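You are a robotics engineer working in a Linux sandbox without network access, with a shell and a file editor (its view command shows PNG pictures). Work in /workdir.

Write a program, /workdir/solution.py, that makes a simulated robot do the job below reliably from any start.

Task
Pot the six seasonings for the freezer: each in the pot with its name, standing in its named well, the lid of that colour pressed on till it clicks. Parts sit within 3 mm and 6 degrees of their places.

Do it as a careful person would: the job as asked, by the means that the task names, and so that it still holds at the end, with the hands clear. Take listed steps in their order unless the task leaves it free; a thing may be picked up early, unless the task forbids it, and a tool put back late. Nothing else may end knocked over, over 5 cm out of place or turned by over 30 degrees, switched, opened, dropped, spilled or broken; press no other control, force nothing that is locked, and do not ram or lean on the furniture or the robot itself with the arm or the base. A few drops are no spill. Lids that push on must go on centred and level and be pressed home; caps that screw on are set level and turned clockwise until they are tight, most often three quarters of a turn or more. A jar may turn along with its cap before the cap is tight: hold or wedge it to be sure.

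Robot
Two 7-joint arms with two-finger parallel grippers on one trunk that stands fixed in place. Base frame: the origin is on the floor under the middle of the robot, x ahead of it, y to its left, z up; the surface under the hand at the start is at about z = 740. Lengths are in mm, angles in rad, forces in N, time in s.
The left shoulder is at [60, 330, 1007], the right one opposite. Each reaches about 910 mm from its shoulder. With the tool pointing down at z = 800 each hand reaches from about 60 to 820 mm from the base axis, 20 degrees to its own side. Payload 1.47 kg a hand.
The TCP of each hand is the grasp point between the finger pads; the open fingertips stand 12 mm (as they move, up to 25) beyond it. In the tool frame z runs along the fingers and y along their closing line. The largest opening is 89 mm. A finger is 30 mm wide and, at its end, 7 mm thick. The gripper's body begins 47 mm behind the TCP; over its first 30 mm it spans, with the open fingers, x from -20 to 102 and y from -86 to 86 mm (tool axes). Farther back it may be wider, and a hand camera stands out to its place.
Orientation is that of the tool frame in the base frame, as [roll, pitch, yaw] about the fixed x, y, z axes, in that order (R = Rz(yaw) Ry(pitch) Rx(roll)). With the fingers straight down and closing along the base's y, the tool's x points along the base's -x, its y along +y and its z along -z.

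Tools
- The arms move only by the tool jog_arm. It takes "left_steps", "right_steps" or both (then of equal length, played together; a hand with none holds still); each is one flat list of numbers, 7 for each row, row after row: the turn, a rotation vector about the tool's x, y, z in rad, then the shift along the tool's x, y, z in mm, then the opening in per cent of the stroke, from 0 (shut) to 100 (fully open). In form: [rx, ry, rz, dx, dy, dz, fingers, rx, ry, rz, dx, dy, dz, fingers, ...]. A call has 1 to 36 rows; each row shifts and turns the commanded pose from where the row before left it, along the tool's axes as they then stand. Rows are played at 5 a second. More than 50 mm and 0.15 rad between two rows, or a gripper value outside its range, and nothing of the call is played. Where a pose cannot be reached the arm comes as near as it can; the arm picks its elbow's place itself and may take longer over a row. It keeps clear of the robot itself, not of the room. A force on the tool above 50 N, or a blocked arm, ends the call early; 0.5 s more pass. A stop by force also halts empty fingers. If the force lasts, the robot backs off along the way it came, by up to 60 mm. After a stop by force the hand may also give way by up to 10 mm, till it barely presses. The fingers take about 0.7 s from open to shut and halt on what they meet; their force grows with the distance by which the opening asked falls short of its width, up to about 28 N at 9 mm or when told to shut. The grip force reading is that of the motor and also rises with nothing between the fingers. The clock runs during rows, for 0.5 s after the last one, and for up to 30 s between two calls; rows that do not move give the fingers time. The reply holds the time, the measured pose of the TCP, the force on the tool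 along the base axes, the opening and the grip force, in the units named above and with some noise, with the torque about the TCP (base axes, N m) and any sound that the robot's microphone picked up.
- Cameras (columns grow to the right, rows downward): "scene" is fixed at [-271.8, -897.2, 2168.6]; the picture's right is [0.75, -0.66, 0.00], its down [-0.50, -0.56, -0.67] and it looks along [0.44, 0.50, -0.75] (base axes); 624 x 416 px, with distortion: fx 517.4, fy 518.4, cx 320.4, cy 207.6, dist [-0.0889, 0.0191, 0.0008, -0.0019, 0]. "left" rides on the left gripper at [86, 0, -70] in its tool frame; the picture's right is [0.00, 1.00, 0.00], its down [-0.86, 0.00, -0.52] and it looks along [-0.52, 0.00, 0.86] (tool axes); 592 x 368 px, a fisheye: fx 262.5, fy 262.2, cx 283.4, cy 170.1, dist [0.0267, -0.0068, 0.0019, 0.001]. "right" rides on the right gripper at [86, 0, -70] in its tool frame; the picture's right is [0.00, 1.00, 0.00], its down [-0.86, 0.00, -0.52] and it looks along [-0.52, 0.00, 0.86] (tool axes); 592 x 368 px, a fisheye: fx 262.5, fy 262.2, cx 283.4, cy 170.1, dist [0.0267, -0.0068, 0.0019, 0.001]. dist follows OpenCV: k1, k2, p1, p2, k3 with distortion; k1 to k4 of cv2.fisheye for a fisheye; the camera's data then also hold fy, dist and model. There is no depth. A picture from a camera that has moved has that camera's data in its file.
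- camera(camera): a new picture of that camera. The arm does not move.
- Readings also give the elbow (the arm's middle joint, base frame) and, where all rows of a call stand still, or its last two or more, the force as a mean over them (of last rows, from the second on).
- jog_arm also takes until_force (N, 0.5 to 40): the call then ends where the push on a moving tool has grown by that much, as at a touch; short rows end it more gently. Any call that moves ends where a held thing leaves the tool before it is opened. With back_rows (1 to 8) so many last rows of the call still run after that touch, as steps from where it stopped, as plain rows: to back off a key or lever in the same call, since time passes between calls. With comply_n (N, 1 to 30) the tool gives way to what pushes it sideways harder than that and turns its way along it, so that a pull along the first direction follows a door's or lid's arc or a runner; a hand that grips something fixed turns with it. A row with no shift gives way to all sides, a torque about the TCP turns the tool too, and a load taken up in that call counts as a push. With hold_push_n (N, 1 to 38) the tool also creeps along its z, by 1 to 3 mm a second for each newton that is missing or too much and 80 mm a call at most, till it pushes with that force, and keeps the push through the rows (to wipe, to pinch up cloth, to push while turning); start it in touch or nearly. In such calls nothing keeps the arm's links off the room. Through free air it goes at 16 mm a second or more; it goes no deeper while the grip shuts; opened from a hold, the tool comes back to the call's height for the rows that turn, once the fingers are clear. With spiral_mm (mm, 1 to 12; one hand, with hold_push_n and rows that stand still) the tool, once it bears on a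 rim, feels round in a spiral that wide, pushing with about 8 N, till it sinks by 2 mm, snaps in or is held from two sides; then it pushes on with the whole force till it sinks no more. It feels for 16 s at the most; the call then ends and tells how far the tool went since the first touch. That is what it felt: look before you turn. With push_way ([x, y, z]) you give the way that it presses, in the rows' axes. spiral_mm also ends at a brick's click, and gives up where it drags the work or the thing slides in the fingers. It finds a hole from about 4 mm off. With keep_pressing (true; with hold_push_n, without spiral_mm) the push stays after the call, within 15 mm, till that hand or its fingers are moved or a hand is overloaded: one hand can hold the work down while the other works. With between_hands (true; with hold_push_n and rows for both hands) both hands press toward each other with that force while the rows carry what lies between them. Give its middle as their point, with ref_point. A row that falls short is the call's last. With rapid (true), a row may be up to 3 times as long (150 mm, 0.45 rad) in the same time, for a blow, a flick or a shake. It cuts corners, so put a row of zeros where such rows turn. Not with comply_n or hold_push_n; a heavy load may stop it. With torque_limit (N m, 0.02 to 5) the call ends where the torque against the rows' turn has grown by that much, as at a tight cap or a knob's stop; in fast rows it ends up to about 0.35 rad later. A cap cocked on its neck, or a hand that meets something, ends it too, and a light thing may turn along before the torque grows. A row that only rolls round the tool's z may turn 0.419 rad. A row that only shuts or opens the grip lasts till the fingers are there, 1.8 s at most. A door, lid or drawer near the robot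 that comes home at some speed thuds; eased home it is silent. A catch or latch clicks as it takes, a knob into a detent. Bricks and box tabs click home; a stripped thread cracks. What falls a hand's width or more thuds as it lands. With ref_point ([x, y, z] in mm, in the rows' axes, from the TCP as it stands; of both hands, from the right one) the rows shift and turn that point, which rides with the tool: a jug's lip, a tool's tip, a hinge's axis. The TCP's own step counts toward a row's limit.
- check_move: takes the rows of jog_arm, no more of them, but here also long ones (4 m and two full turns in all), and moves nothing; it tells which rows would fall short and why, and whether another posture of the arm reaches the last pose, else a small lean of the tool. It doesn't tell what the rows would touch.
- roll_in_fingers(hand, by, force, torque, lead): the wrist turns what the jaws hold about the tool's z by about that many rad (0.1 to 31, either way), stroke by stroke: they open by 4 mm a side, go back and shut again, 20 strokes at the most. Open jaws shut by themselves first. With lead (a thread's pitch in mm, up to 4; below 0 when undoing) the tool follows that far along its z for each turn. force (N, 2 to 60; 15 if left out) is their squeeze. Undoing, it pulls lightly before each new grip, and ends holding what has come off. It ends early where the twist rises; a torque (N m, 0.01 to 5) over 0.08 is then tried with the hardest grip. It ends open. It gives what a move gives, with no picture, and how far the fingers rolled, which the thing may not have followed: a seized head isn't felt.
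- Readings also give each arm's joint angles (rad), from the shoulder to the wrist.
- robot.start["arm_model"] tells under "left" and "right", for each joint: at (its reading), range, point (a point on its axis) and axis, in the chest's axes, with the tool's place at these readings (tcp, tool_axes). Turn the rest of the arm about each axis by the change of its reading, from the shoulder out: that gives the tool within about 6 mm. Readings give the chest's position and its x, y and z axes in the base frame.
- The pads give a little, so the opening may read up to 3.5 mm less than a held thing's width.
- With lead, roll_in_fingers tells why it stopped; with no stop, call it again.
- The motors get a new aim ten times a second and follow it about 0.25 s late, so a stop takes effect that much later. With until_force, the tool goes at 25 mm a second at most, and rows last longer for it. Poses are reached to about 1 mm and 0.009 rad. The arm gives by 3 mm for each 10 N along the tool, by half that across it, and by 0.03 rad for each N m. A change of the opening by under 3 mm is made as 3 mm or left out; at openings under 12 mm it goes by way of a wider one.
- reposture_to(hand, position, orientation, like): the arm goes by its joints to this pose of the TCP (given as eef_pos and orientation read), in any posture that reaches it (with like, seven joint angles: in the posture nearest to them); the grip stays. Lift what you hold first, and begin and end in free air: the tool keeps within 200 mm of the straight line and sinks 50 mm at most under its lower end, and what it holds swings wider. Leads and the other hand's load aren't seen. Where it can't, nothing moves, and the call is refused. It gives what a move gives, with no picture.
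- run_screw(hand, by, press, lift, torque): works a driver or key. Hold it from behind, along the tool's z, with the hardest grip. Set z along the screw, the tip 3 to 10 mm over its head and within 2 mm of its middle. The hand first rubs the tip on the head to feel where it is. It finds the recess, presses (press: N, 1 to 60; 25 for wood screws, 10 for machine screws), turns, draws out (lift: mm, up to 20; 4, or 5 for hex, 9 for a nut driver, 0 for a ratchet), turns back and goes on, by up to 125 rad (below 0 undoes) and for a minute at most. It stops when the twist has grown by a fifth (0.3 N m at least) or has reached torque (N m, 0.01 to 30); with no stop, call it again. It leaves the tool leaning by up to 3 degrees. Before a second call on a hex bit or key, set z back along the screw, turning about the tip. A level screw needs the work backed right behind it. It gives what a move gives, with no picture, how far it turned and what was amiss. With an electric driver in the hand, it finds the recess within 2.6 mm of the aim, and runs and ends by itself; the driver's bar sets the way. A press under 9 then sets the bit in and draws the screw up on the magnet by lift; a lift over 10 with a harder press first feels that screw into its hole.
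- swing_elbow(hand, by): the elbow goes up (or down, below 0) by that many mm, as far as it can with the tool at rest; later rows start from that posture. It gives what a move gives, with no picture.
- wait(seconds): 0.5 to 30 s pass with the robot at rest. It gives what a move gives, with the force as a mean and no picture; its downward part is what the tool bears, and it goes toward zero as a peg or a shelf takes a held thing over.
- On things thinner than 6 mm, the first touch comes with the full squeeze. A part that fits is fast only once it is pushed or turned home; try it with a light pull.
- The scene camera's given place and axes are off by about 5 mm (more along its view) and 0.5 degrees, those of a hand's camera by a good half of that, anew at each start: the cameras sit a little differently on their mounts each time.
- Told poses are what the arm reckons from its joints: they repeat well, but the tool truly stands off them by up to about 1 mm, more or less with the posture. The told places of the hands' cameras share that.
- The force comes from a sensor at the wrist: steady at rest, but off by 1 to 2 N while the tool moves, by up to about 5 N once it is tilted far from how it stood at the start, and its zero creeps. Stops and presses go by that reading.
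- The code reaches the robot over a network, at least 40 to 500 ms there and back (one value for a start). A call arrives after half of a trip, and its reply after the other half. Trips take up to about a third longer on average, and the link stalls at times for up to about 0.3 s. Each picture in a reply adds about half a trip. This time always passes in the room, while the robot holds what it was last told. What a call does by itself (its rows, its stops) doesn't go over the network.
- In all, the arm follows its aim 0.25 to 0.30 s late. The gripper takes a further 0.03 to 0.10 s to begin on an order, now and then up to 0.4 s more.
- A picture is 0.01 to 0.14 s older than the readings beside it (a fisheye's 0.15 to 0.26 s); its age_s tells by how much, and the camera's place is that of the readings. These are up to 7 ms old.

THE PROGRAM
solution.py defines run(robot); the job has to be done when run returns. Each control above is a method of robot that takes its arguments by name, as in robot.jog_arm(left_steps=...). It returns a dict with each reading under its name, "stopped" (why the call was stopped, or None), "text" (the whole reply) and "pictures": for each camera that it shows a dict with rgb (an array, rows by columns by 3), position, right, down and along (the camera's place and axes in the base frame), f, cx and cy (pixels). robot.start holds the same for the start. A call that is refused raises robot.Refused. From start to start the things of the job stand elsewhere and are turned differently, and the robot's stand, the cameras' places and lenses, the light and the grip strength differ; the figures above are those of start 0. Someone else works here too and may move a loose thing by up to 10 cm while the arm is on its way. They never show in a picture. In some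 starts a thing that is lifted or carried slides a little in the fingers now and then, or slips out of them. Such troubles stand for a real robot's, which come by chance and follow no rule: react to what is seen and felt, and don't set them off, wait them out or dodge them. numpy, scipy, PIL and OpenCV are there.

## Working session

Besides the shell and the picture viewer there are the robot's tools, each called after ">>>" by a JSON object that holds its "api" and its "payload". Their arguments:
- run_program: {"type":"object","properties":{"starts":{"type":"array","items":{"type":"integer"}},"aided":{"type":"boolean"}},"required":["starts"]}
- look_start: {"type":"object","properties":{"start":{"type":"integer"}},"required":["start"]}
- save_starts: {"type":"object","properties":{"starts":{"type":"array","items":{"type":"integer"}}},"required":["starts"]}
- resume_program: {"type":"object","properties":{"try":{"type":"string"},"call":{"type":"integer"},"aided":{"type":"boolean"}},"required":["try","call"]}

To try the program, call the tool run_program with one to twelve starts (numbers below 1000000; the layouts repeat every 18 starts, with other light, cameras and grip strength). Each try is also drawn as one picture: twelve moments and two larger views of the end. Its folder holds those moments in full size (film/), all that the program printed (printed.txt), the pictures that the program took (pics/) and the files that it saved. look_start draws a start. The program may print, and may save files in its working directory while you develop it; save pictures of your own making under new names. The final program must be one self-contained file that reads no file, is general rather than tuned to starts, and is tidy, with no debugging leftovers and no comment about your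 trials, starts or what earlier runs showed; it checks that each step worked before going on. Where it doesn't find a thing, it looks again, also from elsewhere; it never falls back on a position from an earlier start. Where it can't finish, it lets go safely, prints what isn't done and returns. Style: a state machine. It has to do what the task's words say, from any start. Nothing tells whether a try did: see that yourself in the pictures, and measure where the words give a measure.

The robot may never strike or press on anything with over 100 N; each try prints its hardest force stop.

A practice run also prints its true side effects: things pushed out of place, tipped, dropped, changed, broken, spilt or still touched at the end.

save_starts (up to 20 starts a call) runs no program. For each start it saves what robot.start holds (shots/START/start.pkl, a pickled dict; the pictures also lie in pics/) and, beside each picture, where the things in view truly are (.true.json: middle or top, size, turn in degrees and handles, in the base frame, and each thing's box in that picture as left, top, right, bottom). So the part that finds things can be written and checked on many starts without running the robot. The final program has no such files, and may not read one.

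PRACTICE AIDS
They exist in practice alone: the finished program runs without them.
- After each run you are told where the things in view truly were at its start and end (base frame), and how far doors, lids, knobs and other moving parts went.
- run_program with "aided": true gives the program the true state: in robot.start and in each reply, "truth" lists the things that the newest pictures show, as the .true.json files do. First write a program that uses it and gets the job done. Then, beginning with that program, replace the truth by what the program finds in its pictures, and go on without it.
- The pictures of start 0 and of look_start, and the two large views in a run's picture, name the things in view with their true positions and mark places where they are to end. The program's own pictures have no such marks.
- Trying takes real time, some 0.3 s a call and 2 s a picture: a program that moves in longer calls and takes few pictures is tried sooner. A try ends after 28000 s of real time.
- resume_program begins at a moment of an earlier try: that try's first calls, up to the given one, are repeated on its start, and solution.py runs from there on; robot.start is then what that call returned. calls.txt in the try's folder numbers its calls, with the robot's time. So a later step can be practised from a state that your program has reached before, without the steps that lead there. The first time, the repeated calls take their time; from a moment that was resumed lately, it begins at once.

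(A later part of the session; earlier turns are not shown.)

>>> {"api": "run_program", "payload": {"starts": [11,12,13,14,15,16,17], "aided": true}}

```text
start 11: the program ran to its end; ended at 129 s after 134 calls; force stops 0; side effects: none; picture: runs/009_start11/film.png
truly, at the start (base frame, mm): cold rack middle [486.0, 78.0, 768.0], turned -88.0 degrees; chilli pot middle [394.0, 476.0, 777.0], turned -102.0 degrees; garlic head middle [518.0, -91.0, 769.0], turned 172.0 degrees; ginger pot middle [491.0, 406.0, 777.0], turned 78.0 degrees; garlic pot middle [495.0, 536.0, 770.0], turned 101.0 degrees; ginger piece middle [649.0, 152.0, 761.0], turned -39.0 degrees; lime pot middle [391.0, 292.0, 777.0], turned -27.0 degrees; shallot pot middle [646.0, 427.0, 777.0], turned 109.0 degrees; bonnet chilli middle [634.0, 37.0, 766.0], turned 137.0 degrees; shallot middle [652.0, 231.0, 768.0], turned 11.0 degrees; turmeric pot middle [402.0, 387.0, 777.0], turned 105.0 degrees; turmeric piece middle [687.0, 27.0, 760.0], turned -86.0 degrees; lime middle [659.0, -150.0, 769.0], turned -12.0 degrees; red lid middle [434.0, -221.0, 766.0], turned -88.0 degrees; yellow lid middle [431.0, -133.0, 766.0], turned -88.0 degrees; green lid middle [519.0, -334.0, 766.0], turned 110.0 degrees
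truly, at the end (base frame, mm): cold rack middle [486.0, 78.0, 768.0], turned -88.0 degrees; chilli pot middle [394.0, 476.0, 777.0], turned -102.0 degrees; garlic head middle [518.0, -91.0, 769.0], turned 172.0 degrees; ginger pot middle [491.0, 406.0, 777.0], turned 78.0 degrees; garlic pot middle [495.0, 536.0, 770.0], turned 101.0 degrees; ginger piece middle [649.0, 152.0, 761.0], turned -39.0 degrees; lime pot middle [391.0, 292.0, 777.0], turned -27.0 degrees; shallot pot middle [646.0, 427.0, 777.0], turned 109.0 degrees; bonnet chilli middle [634.0, 37.0, 766.0], turned 137.0 degrees; shallot middle [652.0, 231.0, 768.0], turned 11.0 degrees; turmeric pot middle [402.0, 387.0, 777.0], turned 105.0 degrees; turmeric piece middle [687.0, 27.0, 760.0], turned -86.0 degrees; lime middle [659.0, -150.0, 769.0], turned -12.0 degrees; red lid middle [434.0, -221.0, 766.0], turned -88.0 degrees; yellow lid middle [431.0, -133.0, 766.0], turned -88.0 degrees; green lid middle [519.0, -334.0, 766.0], turned 110.0 degrees

start 12: the program ran to its end; ended at 146 s after 134 calls; force stops 0; side effects: none; picture: runs/009_start12/film.png
truly, at the start (base frame, mm): cold rack middle [526.0, 45.0, 768.0], turned -93.0 degrees; chilli pot middle [565.0, 254.0, 777.0], turned -93.0 degrees; garlic head middle [636.0, -303.0, 769.0], turned -22.0 degrees; ginger pot middle [697.0, 437.0, 777.0], turned 46.0 degrees; garlic pot middle [526.0, 503.0, 765.0], turned 94.0 degrees; ginger piece middle [694.0, 107.0, 761.0], turned -43.0 degrees; lime pot middle [405.0, 234.0, 772.0], turned 177.0 degrees; shallot pot middle [654.0, 351.0, 777.0], turned -5.0 degrees; bonnet chilli middle [621.0, 446.0, 766.0], turned -11.0 degrees; shallot middle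 [702.0, 186.0, 768.0], turned 7.0 degrees; turmeric pot middle [441.0, 357.0, 777.0], turned -120.0 degrees; turmeric piece middle [696.0, 37.0, 760.0], turned -71.0 degrees; lime middle [682.0, -195.0, 769.0], turned -16.0 degrees; red lid middle [406.0, -272.0, 766.0], turned 26.0 degrees; yellow lid middle [433.0, -152.0, 766.0], turned -63.0 degrees; green lid middle [567.0, -247.0, 766.0], turned -97.0 degrees
truly, at the end (base frame, mm): cold rack middle [526.0, 45.0, 768.0], turned -93.0 degrees; chilli pot middle [565.0, 254.0, 777.0], turned -93.0 degrees; garlic head middle [636.0, -303.0, 769.0], turned -22.0 degrees; ginger pot middle [697.0, 437.0, 777.0], turned 46.0 degrees; garlic pot middle [526.0, 503.0, 765.0], turned 94.0 degrees; ginger piece middle [694.0, 107.0, 761.0], turned -43.0 degrees; lime pot middle [405.0, 234.0, 772.0], turned 177.0 degrees; shallot pot middle [654.0, 351.0, 777.0], turned -5.0 degrees; bonnet chilli middle [621.0, 446.0, 766.0], turned -11.0 degrees; shallot middle [702.0, 186.0, 768.0], turned 7.0 degrees; turmeric pot middle [441.0, 357.0, 777.0], turned -120.0 degrees; turmeric piece middle [696.0, 37.0, 760.0], turned -71.0 degrees; lime middle [682.0, -195.0, 769.0], turned -16.0 degrees; red lid middle [406.0, -272.0, 766.0], turned 26.0 degrees; yellow lid middle [433.0, -152.0, 766.0], turned -63.0 degrees; green lid middle [567.0, -247.0, 766.0], turned -97.0 degrees

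start 13: the program ran to its end; ended at 120 s after 134 calls; force stops 0; side effects: none; picture: runs/009_start13/film.png
truly, at the start (base frame, mm): cold rack middle [479.0, 21.0, 768.0], turned -90.0 degrees; chilli pot middle [399.0, 310.0, 777.0], turned -115.0 degrees; garlic head middle [718.0, -125.0, 758.0], turned -154.0 degrees; ginger pot middle [509.0, 331.0, 777.0], turned 78.0 degrees; garlic pot middle [661.0, 379.0, 777.0], turned -173.0 degrees; ginger piece middle [644.0, 91.0, 761.0], turned -40.0 degrees; lime pot middle [418.0, 231.0, 777.0], turned -90.0 degrees; shallot pot middle [525.0, 475.0, 771.0], turned -35.0 degrees; bonnet chilli middle [673.0, 230.0, 766.0], turned 104.0 degrees; shallot middle [648.0, 171.0, 768.0], turned 9.0 degrees; turmeric pot middle [372.0, 478.0, 770.0], turned 25.0 degrees; turmeric piece middle [744.0, -3.0, 748.0], turned 176.0 degrees; lime middle [648.0, -211.0, 769.0], turned -13.0 degrees; red lid middle [422.0, -277.0, 766.0], turned -90.0 degrees; yellow lid middle [407.0, -185.0, 766.0], turned -30.0 degrees; green lid middle [571.0, -280.0, 766.0], turned 78.0 degrees
truly, at the end (base frame, mm): cold rack middle [479.0, 21.0, 768.0], turned -90.0 degrees; chilli pot middle [399.0, 310.0, 777.0], turned -115.0 degrees; garlic head middle [718.0, -125.0, 758.0], turned -154.0 degrees; ginger pot middle [509.0, 331.0, 777.0], turned 78.0 degrees; garlic pot middle [661.0, 379.0, 777.0], turned -173.0 degrees; ginger piece middle [644.0, 91.0, 761.0], turned -40.0 degrees; lime pot middle [418.0, 231.0, 777.0], turned -90.0 degrees; shallot pot middle [525.0, 475.0, 771.0], turned -35.0 degrees; bonnet chilli middle [673.0, 230.0, 766.0], turned 104.0 degrees; shallot middle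 [648.0, 171.0, 768.0], turned 9.0 degrees; turmeric pot middle [372.0, 478.0, 770.0], turned 25.0 degrees; turmeric piece middle [744.0, -3.0, 748.0], turned 176.0 degrees; lime middle [648.0, -211.0, 769.0], turned -13.0 degrees; red lid middle [422.0, -277.0, 766.0], turned -90.0 degrees; yellow lid middle [407.0, -185.0, 766.0], turned -30.0 degrees; green lid middle [571.0, -280.0, 766.0], turned 78.0 degrees

start 14: the program ran to its end; ended at 153 s after 134 calls; force stops 0; side effects: none; picture: runs/009_start14/film.png
truly, at the start (base frame, mm): cold rack middle [482.0, 33.0, 768.0], turned -89.0 degrees; chilli pot middle [523.0, 424.0, 777.0], turned 16.0 degrees; garlic head middle [722.0, -153.0, 758.0], turned 168.0 degrees; ginger pot middle [638.0, 391.0, 777.0], turned -57.0 degrees; garlic pot middle [354.0, 399.0, 773.0], turned 172.0 degrees; ginger piece middle [646.0, 105.0, 761.0], turned -40.0 degrees; lime pot middle [389.0, 231.0, 777.0], turned -30.0 degrees; shallot pot middle [538.0, 337.0, 777.0], turned -71.0 degrees; bonnet chilli middle [684.0, 254.0, 766.0], turned 140.0 degrees; shallot middle [650.0, 184.0, 768.0], turned 10.0 degrees; turmeric pot middle [418.0, 330.0, 777.0], turned -89.0 degrees; turmeric piece middle [698.0, -54.0, 760.0], turned 4.0 degrees; lime middle [652.0, -197.0, 769.0], turned -13.0 degrees; red lid middle [426.0, -305.0, 766.0], turned -179.0 degrees; yellow lid middle [396.0, -196.0, 766.0], turned 141.0 degrees; green lid middle [383.0, -424.0, 757.0], turned 43.0 degrees
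truly, at the end (base frame, mm): cold rack middle [482.0, 33.0, 768.0], turned -89.0 degrees; chilli pot middle [523.0, 424.0, 777.0], turned 16.0 degrees; garlic head middle [722.0, -153.0, 758.0], turned 168.0 degrees; ginger pot middle [638.0, 391.0, 777.0], turned -57.0 degrees; garlic pot middle [354.0, 399.0, 773.0], turned 172.0 degrees; ginger piece middle [646.0, 105.0, 761.0], turned -40.0 degrees; lime pot middle [389.0, 231.0, 777.0], turned -30.0 degrees; shallot pot middle [538.0, 337.0, 777.0], turned -71.0 degrees; bonnet chilli middle [684.0, 254.0, 766.0], turned 140.0 degrees; shallot middle [650.0, 184.0, 768.0], turned 10.0 degrees; turmeric pot middle [418.0, 330.0, 777.0], turned -89.0 degrees; turmeric piece middle [698.0, -54.0, 760.0], turned 4.0 degrees; lime middle [652.0, -197.0, 769.0], turned -13.0 degrees; red lid middle [426.0, -305.0, 766.0], turned -179.0 degrees; yellow lid middle [396.0, -196.0, 766.0], turned 141.0 degrees; green lid middle [383.0, -424.0, 757.0], turned 43.0 degrees

start 15: the program ran to its end; ended at 174 s after 134 calls; force stops 0; side effects: none; picture: runs/009_start15/film.png
truly, at the start (base frame, mm): cold rack middle [432.0, 80.0, 768.0], turned -90.0 degrees; chilli pot middle [523.0, 275.0, 777.0], turned 164.0 degrees; garlic head middle [487.0, -279.0, 769.0], turned 178.0 degrees; ginger pot middle [426.0, 500.0, 777.0], turned -51.0 degrees; garlic pot middle [628.0, 377.0, 777.0], turned 13.0 degrees; ginger piece middle [598.0, 152.0, 761.0], turned -38.0 degrees; lime pot middle [306.0, 283.0, 773.0], turned -110.0 degrees; shallot pot middle [305.0, 523.0, 772.0], turned 87.0 degrees; bonnet chilli middle [323.0, 391.0, 766.0], turned 167.0 degrees; shallot middle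 [601.0, 229.0, 768.0], turned 9.0 degrees; turmeric pot middle [432.0, 283.0, 777.0], turned 83.0 degrees; turmeric piece middle [599.0, 34.0, 760.0], turned 35.0 degrees; lime middle [600.0, -152.0, 769.0], turned -14.0 degrees; red lid middle [494.0, -382.0, 754.0], turned 88.0 degrees; yellow lid middle [392.0, -359.0, 763.0], turned 69.0 degrees; green lid middle [463.0, -218.0, 766.0], turned -90.0 degrees
truly, at the end (base frame, mm): cold rack middle [432.0, 80.0, 768.0], turned -90.0 degrees; chilli pot middle [523.0, 275.0, 777.0], turned 164.0 degrees; garlic head middle [487.0, -279.0, 769.0], turned 178.0 degrees; ginger pot middle [426.0, 500.0, 777.0], turned -51.0 degrees; garlic pot middle [628.0, 377.0, 777.0], turned 13.0 degrees; ginger piece middle [598.0, 152.0, 761.0], turned -38.0 degrees; lime pot middle [306.0, 283.0, 773.0], turned -110.0 degrees; shallot pot middle [305.0, 523.0, 772.0], turned 87.0 degrees; bonnet chilli middle [323.0, 391.0, 766.0], turned 167.0 degrees; shallot middle [601.0, 229.0, 768.0], turned 9.0 degrees; turmeric pot middle [432.0, 283.0, 777.0], turned 83.0 degrees; turmeric piece middle [599.0, 34.0, 760.0], turned 35.0 degrees; lime middle [600.0, -152.0, 769.0], turned -14.0 degrees; red lid middle [494.0, -382.0, 754.0], turned 88.0 degrees; yellow lid middle [392.0, -359.0, 763.0], turned 69.0 degrees; green lid middle [463.0, -218.0, 766.0], turned -90.0 degrees

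start 16: the program ran to its end; ended at 164 s after 134 calls; force stops 0; side effects: none; picture: runs/009_start16/film.png
truly, at the start (base frame, mm): cold rack middle [431.0, -93.0, 768.0], turned -90.0 degrees; chilli pot middle [469.0, 333.0, 777.0], turned -117.0 degrees; garlic head middle [645.0, -176.0, 769.0], turned -147.0 degrees; ginger pot middle [481.0, 216.0, 777.0], turned -156.0 degrees; garlic pot middle [302.0, 312.0, 772.0], turned 11.0 degrees; ginger piece middle [596.0, -23.0, 761.0], turned -40.0 degrees; lime pot middle [364.0, 92.0, 777.0], turned 177.0 degrees; shallot pot middle [573.0, 310.0, 777.0], turned -163.0 degrees; bonnet chilli middle [580.0, 183.0, 766.0], turned -35.0 degrees; shallot middle [600.0, 57.0, 768.0], turned 9.0 degrees; turmeric pot middle [333.0, 204.0, 777.0], turned -3.0 degrees; turmeric piece middle [581.0, -118.0, 760.0], turned -132.0 degrees; lime middle [599.0, -325.0, 769.0], turned -14.0 degrees; red lid middle [330.0, -391.0, 766.0], turned 112.0 degrees; yellow lid middle [562.0, -419.0, 766.0], turned -21.0 degrees; green lid middle [470.0, -405.0, 766.0], turned 127.0 degrees
truly, at the end (base frame, mm): cold rack middle [431.0, -93.0, 768.0], turned -90.0 degrees; chilli pot middle [469.0, 333.0, 777.0], turned -117.0 degrees; garlic head middle [645.0, -176.0, 769.0], turned -147.0 degrees; ginger pot middle [481.0, 216.0, 777.0], turned -156.0 degrees; garlic pot middle [302.0, 312.0, 772.0], turned 11.0 degrees; ginger piece middle [596.0, -23.0, 761.0], turned -40.0 degrees; lime pot middle [364.0, 92.0, 777.0], turned 177.0 degrees; shallot pot middle [573.0, 310.0, 777.0], turned -163.0 degrees; bonnet chilli middle [580.0, 183.0, 766.0], turned -35.0 degrees; shallot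 middle [600.0, 57.0, 768.0], turned 9.0 degrees; turmeric pot middle [333.0, 204.0, 777.0], turned -3.0 degrees; turmeric piece middle [581.0, -118.0, 760.0], turned -132.0 degrees; lime middle [599.0, -325.0, 769.0], turned -14.0 degrees; red lid middle [330.0, -391.0, 766.0], turned 112.0 degrees; yellow lid middle [562.0, -419.0, 766.0], turned -21.0 degrees; green lid middle [470.0, -405.0, 766.0], turned 127.0 degrees

start 17: the program ran to its end; ended at 140 s after 134 calls; force stops 0; side effects: none; picture: runs/009_start17/film.png
truly, at the start (base frame, mm): cold rack middle [474.0, 87.0, 768.0], turned -91.0 degrees; chilli pot middle [507.0, 296.0, 777.0], turned -91.0 degrees; garlic head middle [635.0, 84.0, 769.0], turned -109.0 degrees; ginger pot middle [719.0, 281.0, 771.0], turned -97.0 degrees; garlic pot middle [353.0, 498.0, 772.0], turned 53.0 degrees; ginger piece middle [642.0, 156.0, 761.0], turned -39.0 degrees; lime pot middle [392.0, 374.0, 777.0], turned 91.0 degrees; shallot pot middle [665.0, 450.0, 777.0], turned -66.0 degrees; bonnet chilli middle [660.0, 375.0, 766.0], turned -155.0 degrees; shallot middle [646.0, 233.0, 768.0], turned 8.0 degrees; turmeric pot middle [518.0, 378.0, 777.0], turned 87.0 degrees; turmeric piece middle [571.0, 284.0, 760.0], turned -121.0 degrees; lime middle [638.0, -148.0, 769.0], turned -15.0 degrees; red lid middle [497.0, -224.0, 766.0], turned -80.0 degrees; yellow lid middle [371.0, -168.0, 766.0], turned -172.0 degrees; green lid middle [664.0, -240.0, 766.0], turned -82.0 degrees
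truly, at the end (base frame, mm): cold rack middle [474.0, 87.0, 768.0], turned -91.0 degrees; chilli pot middle [507.0, 296.0, 777.0], turned -91.0 degrees; garlic head middle [635.0, 84.0, 769.0], turned -109.0 degrees; ginger pot middle [719.0, 281.0, 771.0], turned -97.0 degrees; garlic pot middle [353.0, 498.0, 772.0], turned 53.0 degrees; ginger piece middle [642.0, 156.0, 761.0], turned -39.0 degrees; lime pot middle [392.0, 374.0, 777.0], turned 91.0 degrees; shallot pot middle [665.0, 450.0, 777.0], turned -66.0 degrees; bonnet chilli middle [660.0, 375.0, 766.0], turned -155.0 degrees; shallot middle [646.0, 233.0, 768.0], turned 8.0 degrees; turmeric pot middle [518.0, 378.0, 777.0], turned 87.0 degrees; turmeric piece middle [571.0, 284.0, 760.0], turned -121.0 degrees; lime middle [638.0, -148.0, 769.0], turned -15.0 degrees; red lid middle [497.0, -224.0, 766.0], turned -80.0 degrees; yellow lid middle [371.0, -168.0, 766.0], turned -172.0 degrees; green lid middle [664.0, -240.0, 766.0], turned -82.0 degrees
```

```bash
cd /workdir; ls; ls tmp dev; cat dev/collect.py; cat tmp/cam.py; cat tmp/truth.py; cat tmp/mo.py
```

```text
dev
pics
runs
shots
solution.py
start0
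tmp
dev:
collect.py

tmp:
a.png
b.png
c.png
cam.py
exp_base.py
fit0.py
m0.png
m1.png
m2.png
mo.py
mont.py
truth.py
up.py
v_left.png
v_right.png
v_scene.png
import numpy as np, json
from scipy.spatial.transform import Rotation

import builtins
_log=[]
def print(*a): _log.append(' '.join(map(str,a)))
UP = np.array([0.0, 0.0, 1.0])
DOWNWARD = np.diag([-1.0, 1.0, -1.0])

def turn(v):
    return Rotation.from_rotvec(v).as_matrix()

class Pose:
    def __init__(self, pos, yaw, lean=(0, 0)):
        self.pos, self.yaw, self.lean = np.array(pos, float), yaw, np.array(lean, float)
    @property
    def rot(self):
        return turn([-self.lean[1], self.lean[0], 0]) @ turn(UP * self.yaw) @ DOWNWARD
    def toward(self, o, s):
        return Pose(self.pos + s * (o.pos - self.pos), self.yaw + s * (o.yaw - self.yaw), self.lean + s * (o.lean - self.lean))

class Hand:
    def __init__(self, robot, name):
        self.robot, self.name, self.side = robot, name, 1 if name == 'left' else -1
        self.r = robot.start
        self.aim = Pose(self.r[name + '_eef_pos'], 0.0); self.opening = 100
        self.shoulder = np.array([60, 330 * self.side, 1007.0])
    def heading(self, pos):
        return np.arctan2(pos[1] - self.shoulder[1], pos[0] - self.shoulder[0])
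    def yaw_for(self, pos, rel):
        return self.heading(pos) + self.side * rel
    def rows(self, goal):
        a = self.aim
        n = int(max(1, np.ceil(np.linalg.norm(goal.pos - a.pos) / 45), np.ceil((abs(goal.yaw - a.yaw) + np.linalg.norm(goal.lean - a.lean)) / 0.145)))
        out = []
        for i in range(n):
            p, q = a.toward(goal, i / n), a.toward(goal, (i + 1) / n)
            out += [*Rotation.from_matrix(p.rot.T @ q.rot).as_rotvec(), *(p.rot.T @ (q.pos - p.pos)), self.opening]
        return {self.name + '_steps': [float(v) for v in out]}
    def travel(self, goal, force=False):
        d = goal.pos[:2] - self.shoulder[:2]; far = np.sqrt(630 ** 2 - (goal.pos[2] + 247 - 1007) ** 2) + 70
        if np.linalg.norm(d) > far: goal.pos[:2] = self.shoulder[:2] + d * far / np.linalg.norm(d)
        rel = self.side * (goal.yaw - self.heading(goal.pos))
        if rel < 0.3: goal.yaw = self.yaw_for(goal.pos, 0.3); rel = 0.3
        rows = self.rows(goal)
        c = self.robot.check_move(**rows)['text']
        if 'every row' in c and not force:
            self.r = self.robot.jog_arm(**rows)
        else:
            print('   ', c)
            try:
                self.r = self.robot.reposture_to(hand=self.name, position=[float(v) for v in goal.pos], orientation=[float(v) for v in Rotation.from_matrix(goal.rot).as_euler('xyz')],
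                    like=[float(-self.side * self.heading(goal.pos)), 0.3, 0, 1.7, 0, 1.2, float(rel - np.pi)])
            except self.robot.Refused as e:
                print('refused', e); return False
        self.aim = goal
        err = np.array(self.r[self.name + '_eef_pos']) - goal.pos
        print(self.name, np.round(goal.pos), round(goal.yaw, 2), 'err', np.round(err, 1), self.r[self.name + '_joint angles'], self.r['t'], self.r['stopped'], [l for l in self.r['text'].split('\n') if 'hand' in l])
        return True

def run(robot):
    truth = {t['name']: t for t in robot.start['truth']}
    rack = np.array(truth['cold rack']['centre']); B = rack + [35, 0, 0]
    hands = {n: Hand(robot, n) for n in ('left', 'right')}
    tags = []
    def park(h, force=False):
        p = [400, 450 * h.side, 1000]; h.travel(Pose(p, h.yaw_for(p, 0.6)), force)
    def shoot(h, pose, tag):
        if h.travel(pose):
            robot.camera(camera=h.name); tags.append(tag)
    park(hands['right'], True); park(hands['left'], True)
    for n in ('left', 'right'):
        h = hands[n]; s = h.side
        for dx, dy, z, yaw in ((-20, 0, 900, 0), (0, 20, 880, 1.57), (20, 0, 900, 3.0)):
            shoot(h, Pose([rack[0] + dx, rack[1] + s * dy, z], s * yaw), 'rack')
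        for dx, dy, yaw in ((-60, 170, 1.57), (60, 380, 1.57), (-170, 420, 0.3), (-170, 230, 0), (60, 330, 0), (100, 90, 0)):
            shoot(h, Pose([B[0] + dx, B[1] + s * dy, 920], s * yaw), 'survey')
        for name, t in truth.items():
            c = np.array(t['centre'])
            if name == 'cold rack' or (c[1] - rack[1]) * s < 0: continue
            for rel in ((1.7, 0.5) if name.endswith(('pot', 'lid')) else (0.5,)):
                p = [c[0], c[1], 875]
                shoot(h, Pose(p, h.yaw_for(p, rel)), name)
        park(h)
    json.dump({'tags': tags, 'truth': truth}, open('tags.json', 'w'))
    open('log.txt','w').write('\n'.join(_log))
import json,cv2,numpy as np
from scipy.spatial.transform import Rotation as Rot
class V:
    def __init__(s,f):
        s.j=j=json.load(open(f[:-4]+'.json')); s.rgb=cv2.imread(f)[:,:,::-1].copy()
        s.p=np.array(j['position']); R=np.array([j['right'],j['down'],j['along']]).T
        u,_,vt=np.linalg.svd(R); s.R=u@vt
    def proj(s,P,d=None):
        p,R=s.p,s.R
        if d is not None: p=p+R@d[:3]; R=R@Rot.from_rotvec(d[3:6]).as_matrix()
        q=(P-p)@R; r=np.hypot(q[...,0],q[...,1])+1e-9; t=np.arctan2(r,q[...,2]); k=s.j['dist']; t2=t*t
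        td=t*(1+t2*(k[0]+t2*(k[1]+t2*(k[2]+t2*k[3]))))
        return np.stack([s.j['f']*td*q[...,0]/r+s.j['cx'],s.j['fy']*td*q[...,1]/r+s.j['cy']],-1)
    def rect(s,x0,x1,y0,y1,z,res):
        X,Y=np.meshgrid(np.arange(x1,x0,-res),np.arange(y1,y0,-res),indexing='ij')
        uv=s.proj(np.stack([X,Y,0*X+z],-1)).astype(np.float32)
        return cv2.remap(s.rgb,uv[...,0],uv[...,1],cv2.INTER_CUBIC)
import json,glob,pickle
def truth(s):
    T={}
    for c in ('scene','left','right'):
        for t in json.load(open(f'/workdir/shots/{s}/pics/000_{c}.true.json'))['things']:
            T[t['name']]=t
    return T
if __name__=='__main__':
  for s in range(18):
    d=pickle.load(open(f'shots/{s}/start.pkl','rb'))
    print('== start',s,d['left_eef_pos'],d['right_eef_pos'],d['chest position'],d['pictures']['scene']['position'],d['pictures']['left']['rgb'].shape,d['pictures']['left']['f'],d['pictures']['left']['model'])
    T=truth(s)
    for n in sorted(T):
        t=T[n]; print('   %-16s'%n,[int(v) for v in t['centre']],[int(v) for v in t['size']],int(t['yaw']),'tilt',t['tilt'],[int(v) for v in t['foot_top_z']],{k:v for k,v in t.items() if k not in('name','centre','size','yaw','tilt','foot_top_z','box')} or '')
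import sys,cv2,numpy as np
# usage: mo.py out cols scale files...
out,cols,k=sys.argv[1],int(sys.argv[2]),float(sys.argv[3])
ims=[]
for f in sys.argv[4:]:
    im=cv2.imread(f); im=cv2.resize(im,(int(592*k),int(368*k)),interpolation=cv2.INTER_CUBIC if k>1 else cv2.INTER_AREA)
    cv2.putText(im,f.split('/')[-1][:-4],(3,14),0,0.5,(0,255,255),1); ims.append(im)
while len(ims)%cols: ims.append(np.zeros_like(ims[0]))
cv2.imwrite(out,np.vstack([np.hstack(ims[i:i+cols]) for i in range(0,len(ims),cols)]))
```

```bash
cd /workdir; cat tmp/fit0.py; cat tmp/exp_base.py; cat shots/0/pics/000_scene.true.json | head -c 3000; cat runs/008_start3/pics/001_left.json 2>/dev/null; ls runs/008_start3/pics | head -8
```

```text
import sys; sys.path.insert(0,'/workdir/tmp')
from cam import *
from scipy.optimize import least_squares
from scipy.ndimage import map_coordinates
def grads(v):
    im=cv2.GaussianBlur(v.rgb.astype(np.float32),(0,0),0.6)
    v.gx=cv2.Sobel(im,cv2.CV_32F,1,0,ksize=3)/8; v.gy=cv2.Sobel(im,cv2.CV_32F,0,1,ksize=3)/8
def samp(img,uv):
    sh=uv.shape[:-1]; m=uv.reshape(-1,uv.shape[-2],2).astype(np.float32)
    return cv2.remap(img,m,None,cv2.INTER_CUBIC).reshape(sh+(-1,))
def search(v,uv,n,reach):
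    s=np.arange(-reach,reach+.01,0.25)
    q=uv[:,None]+n[:,None]*s[None,:,None]
    g=np.linalg.norm(samp(v.gx,q)*n[:,None,0:1]+samp(v.gy,q)*n[:,None,1:2],axis=-1)
    k=g.argmax(1); ok=(k>0)&(k<len(s)-1)&(g.max(1)>5)&(uv[:,0]>3)&(uv[:,0]<588)&(uv[:,1]>3)&(uv[:,1]<210)
    return q[np.arange(len(q)),k],ok
def icp(model,x,views,reaches,sig,cam=None):
    x0=x.copy()
    for reach in reaches:
        M=[]
        for v in views:
            P,T,vis=model(x,v); d=cam(x,v) if cam else None
            uv=v.proj(P,d); t=v.proj(P+T*.1,d)-uv; t/=np.linalg.norm(t,axis=1,keepdims=True); n=np.stack([t[:,1],-t[:,0]],1)
            q,ok=search(v,uv,n,reach); ok&=vis; M.append((q[ok],n[ok],ok))
        def res(x):
            return np.concatenate([((v.proj(model(x,v)[0][ok],cam(x,v) if cam else None)-q)*n).sum(1) for v,(q,n,ok) in zip(views,M)]+[(x-x0)/sig*0.3])
        r=least_squares(res,x,loss='cauchy',f_scale=max(0.3,reach/6),x_scale=np.minimum(sig,1)); x=r.x
    print('n',len(r.fun),'med',np.median(np.abs(r.fun)))
    return x
def draw(model,x,v,cam=None,k=3):
    im=cv2.resize(v.rgb[:,:,::-1],None,fx=k,fy=k,interpolation=cv2.INTER_CUBIC)
    P,T,vis=model(x,v)
    for u in v.proj(P[vis],cam(x,v) if cam else None): cv2.circle(im,tuple(int(round((c+.5)*k-.5)) for c in u),1,(255,255,0),-1)
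    return im
A=np.linspace(0,2*np.pi,48,endpoint=False); E=np.stack([np.cos(A),np.sin(A),0*A],1); TT=np.stack([-np.sin(A),np.cos(A),0*A],1)
def rack(x,v):
    cx,cy,yaw,zt,zb,px,py,ro,ri,rob,rib=x[:11]; c,s=np.cos(yaw),np.sin(yaw)
    P=[];vis=[]
    for i in(-1,1):
        for j in(-1,0,1):
            if (i,j)==(1,0): continue
            o=np.array([cx+c*i*px/2-s*j*py,cy+s*i*px/2+c*j*py,0])
            def through(Q,z): return np.linalg.norm((Q+(v.p-Q)*((z-Q[:,2])/(v.p[2]-Q[:,2]))[:,None]-o)[:,:2],axis=1)
            def down(Q,z): return through(Q,z)
            Q=o+E*ro+[0,0,zt]; P.append(Q); vis.append(down(Q,zb)>rob+1.5)
            Q=o+E*rob+[0,0,zb]; P.append(Q); vis.append(through(Q,zt)>ro+1.5); vis[-1]&=((v.p-Q)*E).sum(1)>0; vis[-2]&=((v.p-Q)*E).sum(1)<0
            Q=o+E*ri+[0,0,zt]; P.append(Q); vis.append(down(Q,zb)<rib-1.5)
            Q=o+E*rib+[0,0,zb]; P.append(Q); vis.append(through(Q,zt)<ri-1.5)
    return np.concatenate(P),np.tile(TT,(len(P),1)),np.concatenate(vis)
if __name__=='__main__':
    D='runs/002_start0/pics/'
    vs=[V(D+n+'.png') for n in('009_right','011_right','014_right','000_right','021_right','016_right')]
    for v in vs: grads(v)
    x=np.array([492,44.2,0.035,784,764,94,88,30.5,27.5,30.5,26.5,0,0,0,0,0,0.]); sig=np.array([50,50,1,10,10,10,10,5,5,5,5,5,5,5,.02,.02,.02])
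    cam=lambda x,v:x[11:17]
    x=icp(rack,x,vs,[7,6,5,4,3,2,2,1.5],sig,cam); np.set_printoptions(precision=3,suppress=True); print(x)
    cv2.imwrite('tmp/a.png',np.vstack([draw(rack,x,v,cam)[:750] for v in vs[:2]]))
import numpy as np, pickle, time
from scipy.spatial.transform import Rotation as Rot

def tool(yaw=0.0, pitch=0.0):
    return Rot.from_euler('z', yaw).as_matrix() @ Rot.from_euler('y', pitch).as_matrix() @ np.diag([-1.0, 1.0, -1.0])

class Arm:
    def __init__(s, robot):
        s.robot = robot; s.r = robot.start; s.grip = {'left': 100, 'right': 100}; s.log = []
    def pose(s, h):
        return np.array(s.r[h + '_eef_pos'], float), Rot.from_euler('xyz', s.r[h + '_orientation']).as_matrix()
    def show(s, h, tag):
        r = s.r
        extra = [l for l in r['text'].split('\n') if not l.startswith(('left', 'right', 'chest', 't:'))]
        print(tag, h, 't', r['t'], r[h + '_eef_pos'], r[h+'_orientation'], 'F', r[h + '_contact_force'], 'T', r[h + '_torque'], 'w', r[h + '_width'], r[h + '_grip_force'], r['stopped'], extra)
    def go(s, h, p, R, grip=None, step=40, **kw):
        p0, R0 = s.pose(h); p = np.array(p, float)
        if grip is not None: s.grip[h] = grip
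        w = Rot.from_matrix(R0.T @ R).as_rotvec()
        n = int(max(1, np.ceil(np.linalg.norm(p - p0) / step), np.ceil(np.linalg.norm(w) / 0.14)))
        rows = []
        for i in range(n):
            Ri = R0 @ Rot.from_rotvec(w * i / n).as_matrix()
            rows += list(w / n) + list(Ri.T @ (p - p0) / n) + [s.grip[h]]
        s.r = s.robot.jog_arm(**{h + '_steps': [float(v) for v in rows]}, **kw)
        s.show(h, 'go %s' % np.round(p, 1))
    def fingers(s, h, g, n=2, **kw):
        s.grip[h] = g
        s.r = s.robot.jog_arm(**{h + '_steps': [0, 0, 0, 0, 0, 0, g] * n}, **kw)
        s.show(h, 'fingers')
    def look(s, h):
        r = s.robot.camera(camera=h)
        print('look', h, [(t['name'], t['centre'], t['tilt']) for t in r.get('truth', []) if t['name'] in getattr(s, 'watch', [])])
        return r

def check(a, h, p, R):
    p0, R0 = a.pose(h)
    row = list(Rot.from_matrix(R0.T @ R).as_rotvec()) + list(R0.T @ (np.array(p) - p0)) + [a.grip[h]]
    r = a.robot.check_move(**{h + '_steps': [float(v) for v in row]})
    print('check', p, r['text'])
    return 'every row' in r['text']

def repost(a, h, p, R, like):
    a.r = a.robot.reposture_to(hand=h, position=[float(v) for v in p], orientation=[float(v) for v in Rot.from_matrix(R).as_euler('xyz')], like=[float(v) for v in like])
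    a.show(h, 'reposture'); joints(a, h)

def joints(a, h):
    print('    q', a.r[h + '_joint angles'], a.r[h + '_elbow'], a.r[h + ' joints allow a turn about the tool\'s z of'] if h + ' joints allow a turn about the tool\'s z of' in a.r else '')
{"time_s": 0.0, "things": [{"name": "cold rack", "centre": [486.0, 43.0, 768.0], "size": [270.0, 196.0, 32.0], "yaw": -88.0, "tilt": 0, "foot_top_z": [752.0, 784.0], "box": [256, 185, 319, 256]}, {"name": "chilli pot", "centre": [651.0, 393.0, 777.0], "size": [56.0, 56.0, 50.0], "yaw": 115.0, "tilt": 0, "foot_top_z": [752.0, 802.0], "box": [267, 138, 282, 155]}, {"name": "garlic head", "centre": [693.0, -41.0, 769.0], "size": [35.0, 35.0, 34.0], "yaw": -105.0, "tilt": 0, "foot_top_z": [752.0, 786.0], "box": [353, 198, 363, 207]}, {"name": "ginger pot", "centre": [434.0, 461.0, 777.0], "size": [56.0, 56.0, 50.0], "yaw": 81.0, "tilt": 0, "foot_top_z": [752.0, 802.0], "box": [213, 153, 228, 172]}, {"name": "garlic pot", "centre": [527.0, 488.0, 773.0], "size": [56.0, 56.0, 50.0], "yaw": 81.0, "tilt": 29, "foot_top_z": [736.0, 811.0], "box": [227, 142, 245, 157]}, {"name": "ginger piece", "centre": [650.0, 120.0, 761.0], "size": [33.0, 34.0, 21.0], "yaw": -37.0, "tilt": 12, "foot_top_z": [746.0, 777.0]}, {"name": "lime pot", "centre": [382.0, 273.0, 777.0], "size": [56.0, 56.0, 50.0], "yaw": -155.0, "tilt": 0, "foot_top_z": [752.0, 802.0], "box": [230, 185, 246, 203]}, {"name": "shallot pot", "centre": [529.0, 242.0, 777.0], "size": [56.0, 56.0, 50.0], "yaw": 22.0, "tilt": 0, "foot_top_z": [752.0, 802.0], "box": [267, 172, 282, 190]}, {"name": "bonnet chilli", "centre": [693.0, 255.0, 766.0], "size": [34.0, 34.0, 27.0], "yaw": 27.0, "tilt": 0, "foot_top_z": [752.0, 779.0]}, {"name": "shallot", "centre": [651.0, 197.0, 768.0], "size":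 [33.0, 33.0, 33.0], "yaw": 11.0, "tilt": 11, "foot_top_z": [747.0, 789.0], "box": [302, 170, 310, 178]}, {"name": "turmeric pot", "centre": [466.0, 335.0, 777.0], "size": [56.0, 56.0, 50.0], "yaw": 173.0, "tilt": 0, "foot_top_z": [752.0, 802.0], "box": [238, 166, 254, 184]}, {"name": "turmeric piece", "centre": [528.0, -232.0, 760.0], "size": [30.0, 32.0, 17.0], "yaw": 125.0, "tilt": 4, "foot_top_z": [750.0, 771.0], "box": [359, 255, 367, 263]}, {"name": "lime", "centre": [660.0, -184.0, 769.0], "size": [36.0, 35.0, 34.0], "yaw": -12.0, "tilt": 10, "foot_top_z": [749.0, 789.0], "box": [375, 224, 385, 234]}, {"name": "red lid", "centre": [528.0, -335.0, 766.0], "size": [58.0, 58.0, 28.0], "yaw": -146.0, "tilt": 0, "foot_top_z": [752.0, 780.0], "box": [377, 271, 394, 286]}, {"name": "yellow lid", "centre": [379.0, -285.0, 764.0], "size": [58.0, 58.0, 28.0], "yaw": 170.0, "tilt": 33, "foot_top_z": [734.0, 794.0], "box": [341, 286, 352, 303]}, {"name": "green lid", "centre": [637.0, -373.0, 766.0], "size": [58.0, 58.0, 28.0], "yaw": 158.0, "tilt": 0, "foot_top_z": [752.0, 780.0], "box": [407, 260, 425, 274]}]}000_left.json
000_left.png
000_right.json
000_right.png
000_scene.json
000_scene.png
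008_left.json
008_left.png
```

View /workdir/start0/pics/000_scene.png

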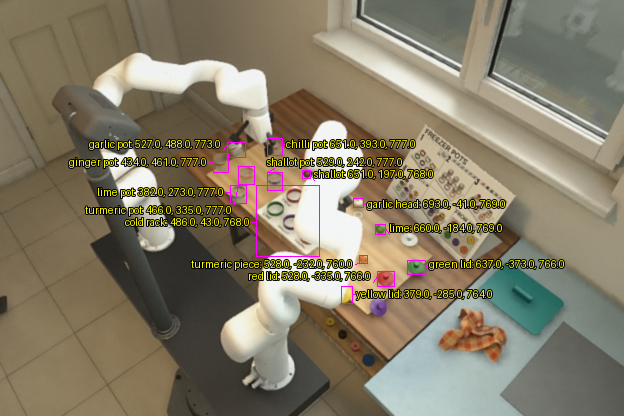

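```bash
cd /workdir; python tmp/mo.py tmp/m0.png 3 1 $(ls runs/008_start3/pics/*_left.png | sed -n 1,12p); cat runs/008_start3/pics/008_left.json; cat runs/008_start3/log.txt | cut -c1-220 | head -30
```

```text
{"position": [297.9, 28.8, 970.7], "right": [-0.004, 1.0, 0.002], "down": [0.8557, 0.0025, 0.5174], "along": [0.5174, 0.0037, -0.8557], "f": 262.5, "cx": 283.4, "cy": 170.1, "fy": 262.2, "dist": [0.0267, -0.0068, 0.0019, 0.001], "model": "fisheye", "age_s": 0.246}    every row is in reach
right [ 400. -450. 1000.] -0.94 err [-0.4 -0.3 -0.4] [-0.201, -0.398, -0.122, 2.335, -0.051, 1.197, -2.498] 3.2 None []
    every row is in reach
left [ 400.  450. 1000.] 0.94 err [-0.3 -0.1  0.4] [-0.204, -0.394, -0.119, 2.33, -0.047, 1.203, -2.499] 6.3 None []
left [383.  29. 900.] 0 err [0.8 0.4 0. ] [0.353, -0.009, 0.394, 2.253, 0.003, 0.897, -2.393] 10.3 None []
left [403.  49. 880.] 1.57 err [ 0.5 -0.2  0.3] [0.332, 0.033, 0.354, 2.271, -0.012, 0.841, -0.878] 14.9 None []
left [423.  29. 900.] 3.0 err [ 0.1 -0.5  0. ] [0.382, 0.087, 0.316, 2.143, -0.031, 0.911, 0.572] 18.5 None []
left [378. 199. 920.] 1.57 err [-0.4  0.   0.5] [0.309, -0.372, 0.08, 2.548, 0.037, 0.965, -1.211] 22.2 None []
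left [498. 409. 920.] 1.57 err [0.2 0.8 0.1] [0.084, -0.024, -0.262, 2.208, -0.009, 0.96, -1.742] 25.1 None []
left [268. 449. 920.] 0.82 err [-0.1 -0.9 -0.5] [-0.063, -0.895, -0.421, 2.829, -0.351, 1.183, -2.52] 28.0 None []
left [268. 259. 920.] 0 err [-0.1 -0.5  0.4] [0.483, -0.932, -0.141, 2.882, -0.122, 1.192, -2.697] 30.8 None []
left [498. 359. 920.] 0.37 err [0.4 0.6 0.4] [0.363, -0.049, -0.424, 2.231, -0.026, 0.958, -2.822] 33.6 None []
left [538. 119. 920.] 0 err [0.6 0.1 0.6] [0.559, 0.223, -0.157, 1.902, 0.045, 1.021, -2.761] 37.3 None []
left [396. 326. 875.] 1.69 err [0.  0.4 0.2] [0.325, -0.335, -0.319, 2.648, -0.138, 0.815, -1.333] 41.2 None []
left [396. 326. 875.] 0.49 err [0.4 0.7 0.3] [0.51, -0.358, -0.504, 2.641, -0.23, 0.831, -2.466] 44.6 None []
left [489. 330. 875.] 1.7 err [0.5 1.3 0.2] [0.433, -0.005, -0.436, 2.33, -0.003, 0.817, -1.442] 48.1 None []
left [489. 330. 875.] 0.5 err [0.1 0.2 0.1] [0.417, -0.007, -0.417, 2.332, -0.003, 0.815, -2.637] 52.4 None []
left [456. 450. 875.] 1.99 err [ 0.2  0.  -0.1] [0.215, -0.061, -0.508, 2.388, -0.037, 0.808, -1.414] 56.4 None []
left [456. 450. 875.] 0.79 err [ 0.  -0.3 -0.2] [0.244, -0.061, -0.536, 2.386, -0.038, 0.81, -2.615] 59.7 None []
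left [565. 111. 875.] 0.09 err [ 0.6 -0.1  0. ] [0.618, 0.375, -0.232, 1.836, 0.099, 0.948, -2.71] 62.9 None []
left [316. 404. 875.] 1.98 err [ 0.2  0.2 -0.8] [0.122, -0.654, -0.428, 2.852, -0.323, 0.925, -1.185] 67.5 None []
left [316. 404. 875.] 0.78 err [0.4 0.1 0. ] [0.354, -0.745, -0.665, 2.838, -0.522, 0.995, -2.229] 70.9 None []
left [617. 349. 875.] 1.73 err [-0.3  0.2  0.6] [0.527, 0.464, -0.648, 1.799, 0.33, 0.99, -1.663] 74.8 None []
left [617. 349. 875.] 0.53 err [-0.1 -0.5 -0.6] [0.377, 0.424, -0.468, 1.806, 0.227, 0.965, -2.789] 79.0 None []
left [563. 188. 875.] 0.22 err [ 0.5 -0.3  0.3] [0.569, 0.29, -0.314, 1.967, 0.112, 0.899, -2.719] 81.4 None []
left [261. 215. 875.] 1.18 err [ 0.  -0.4  0.1] [0.621, -0.799, -0.106, 2.964, -0.099, 0.972, -1.356] 84.3 None []
left [261. 215. 875.] -0.02 err [ 0.1 -0.2 -0.5] [0.864, -0.836, -0.382, 2.951, -0.33, 1.011, -2.381] 87.8 None []
left [ 400.  450. 1000.] 0.94 err [0.3 0.3 0.3] [0.487, -0.524, -0.693, 2.313, -0.34, 1.265, -2.236] 90.8 None []
right [383.  29. 900.] 0 err [ 1.2 -0.8 -0.3] [0.363, 0.133, 0.485, 2.101, -0.072, 0.922, -2.253] 95.0 None []
right [403.   9. 880.] -1.57 err [ 0.6 -1.2  0.3] [0.44, 0.157, 0.347, 2.126, -0.072, 0.873, -0.738] 98.8 None []
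```

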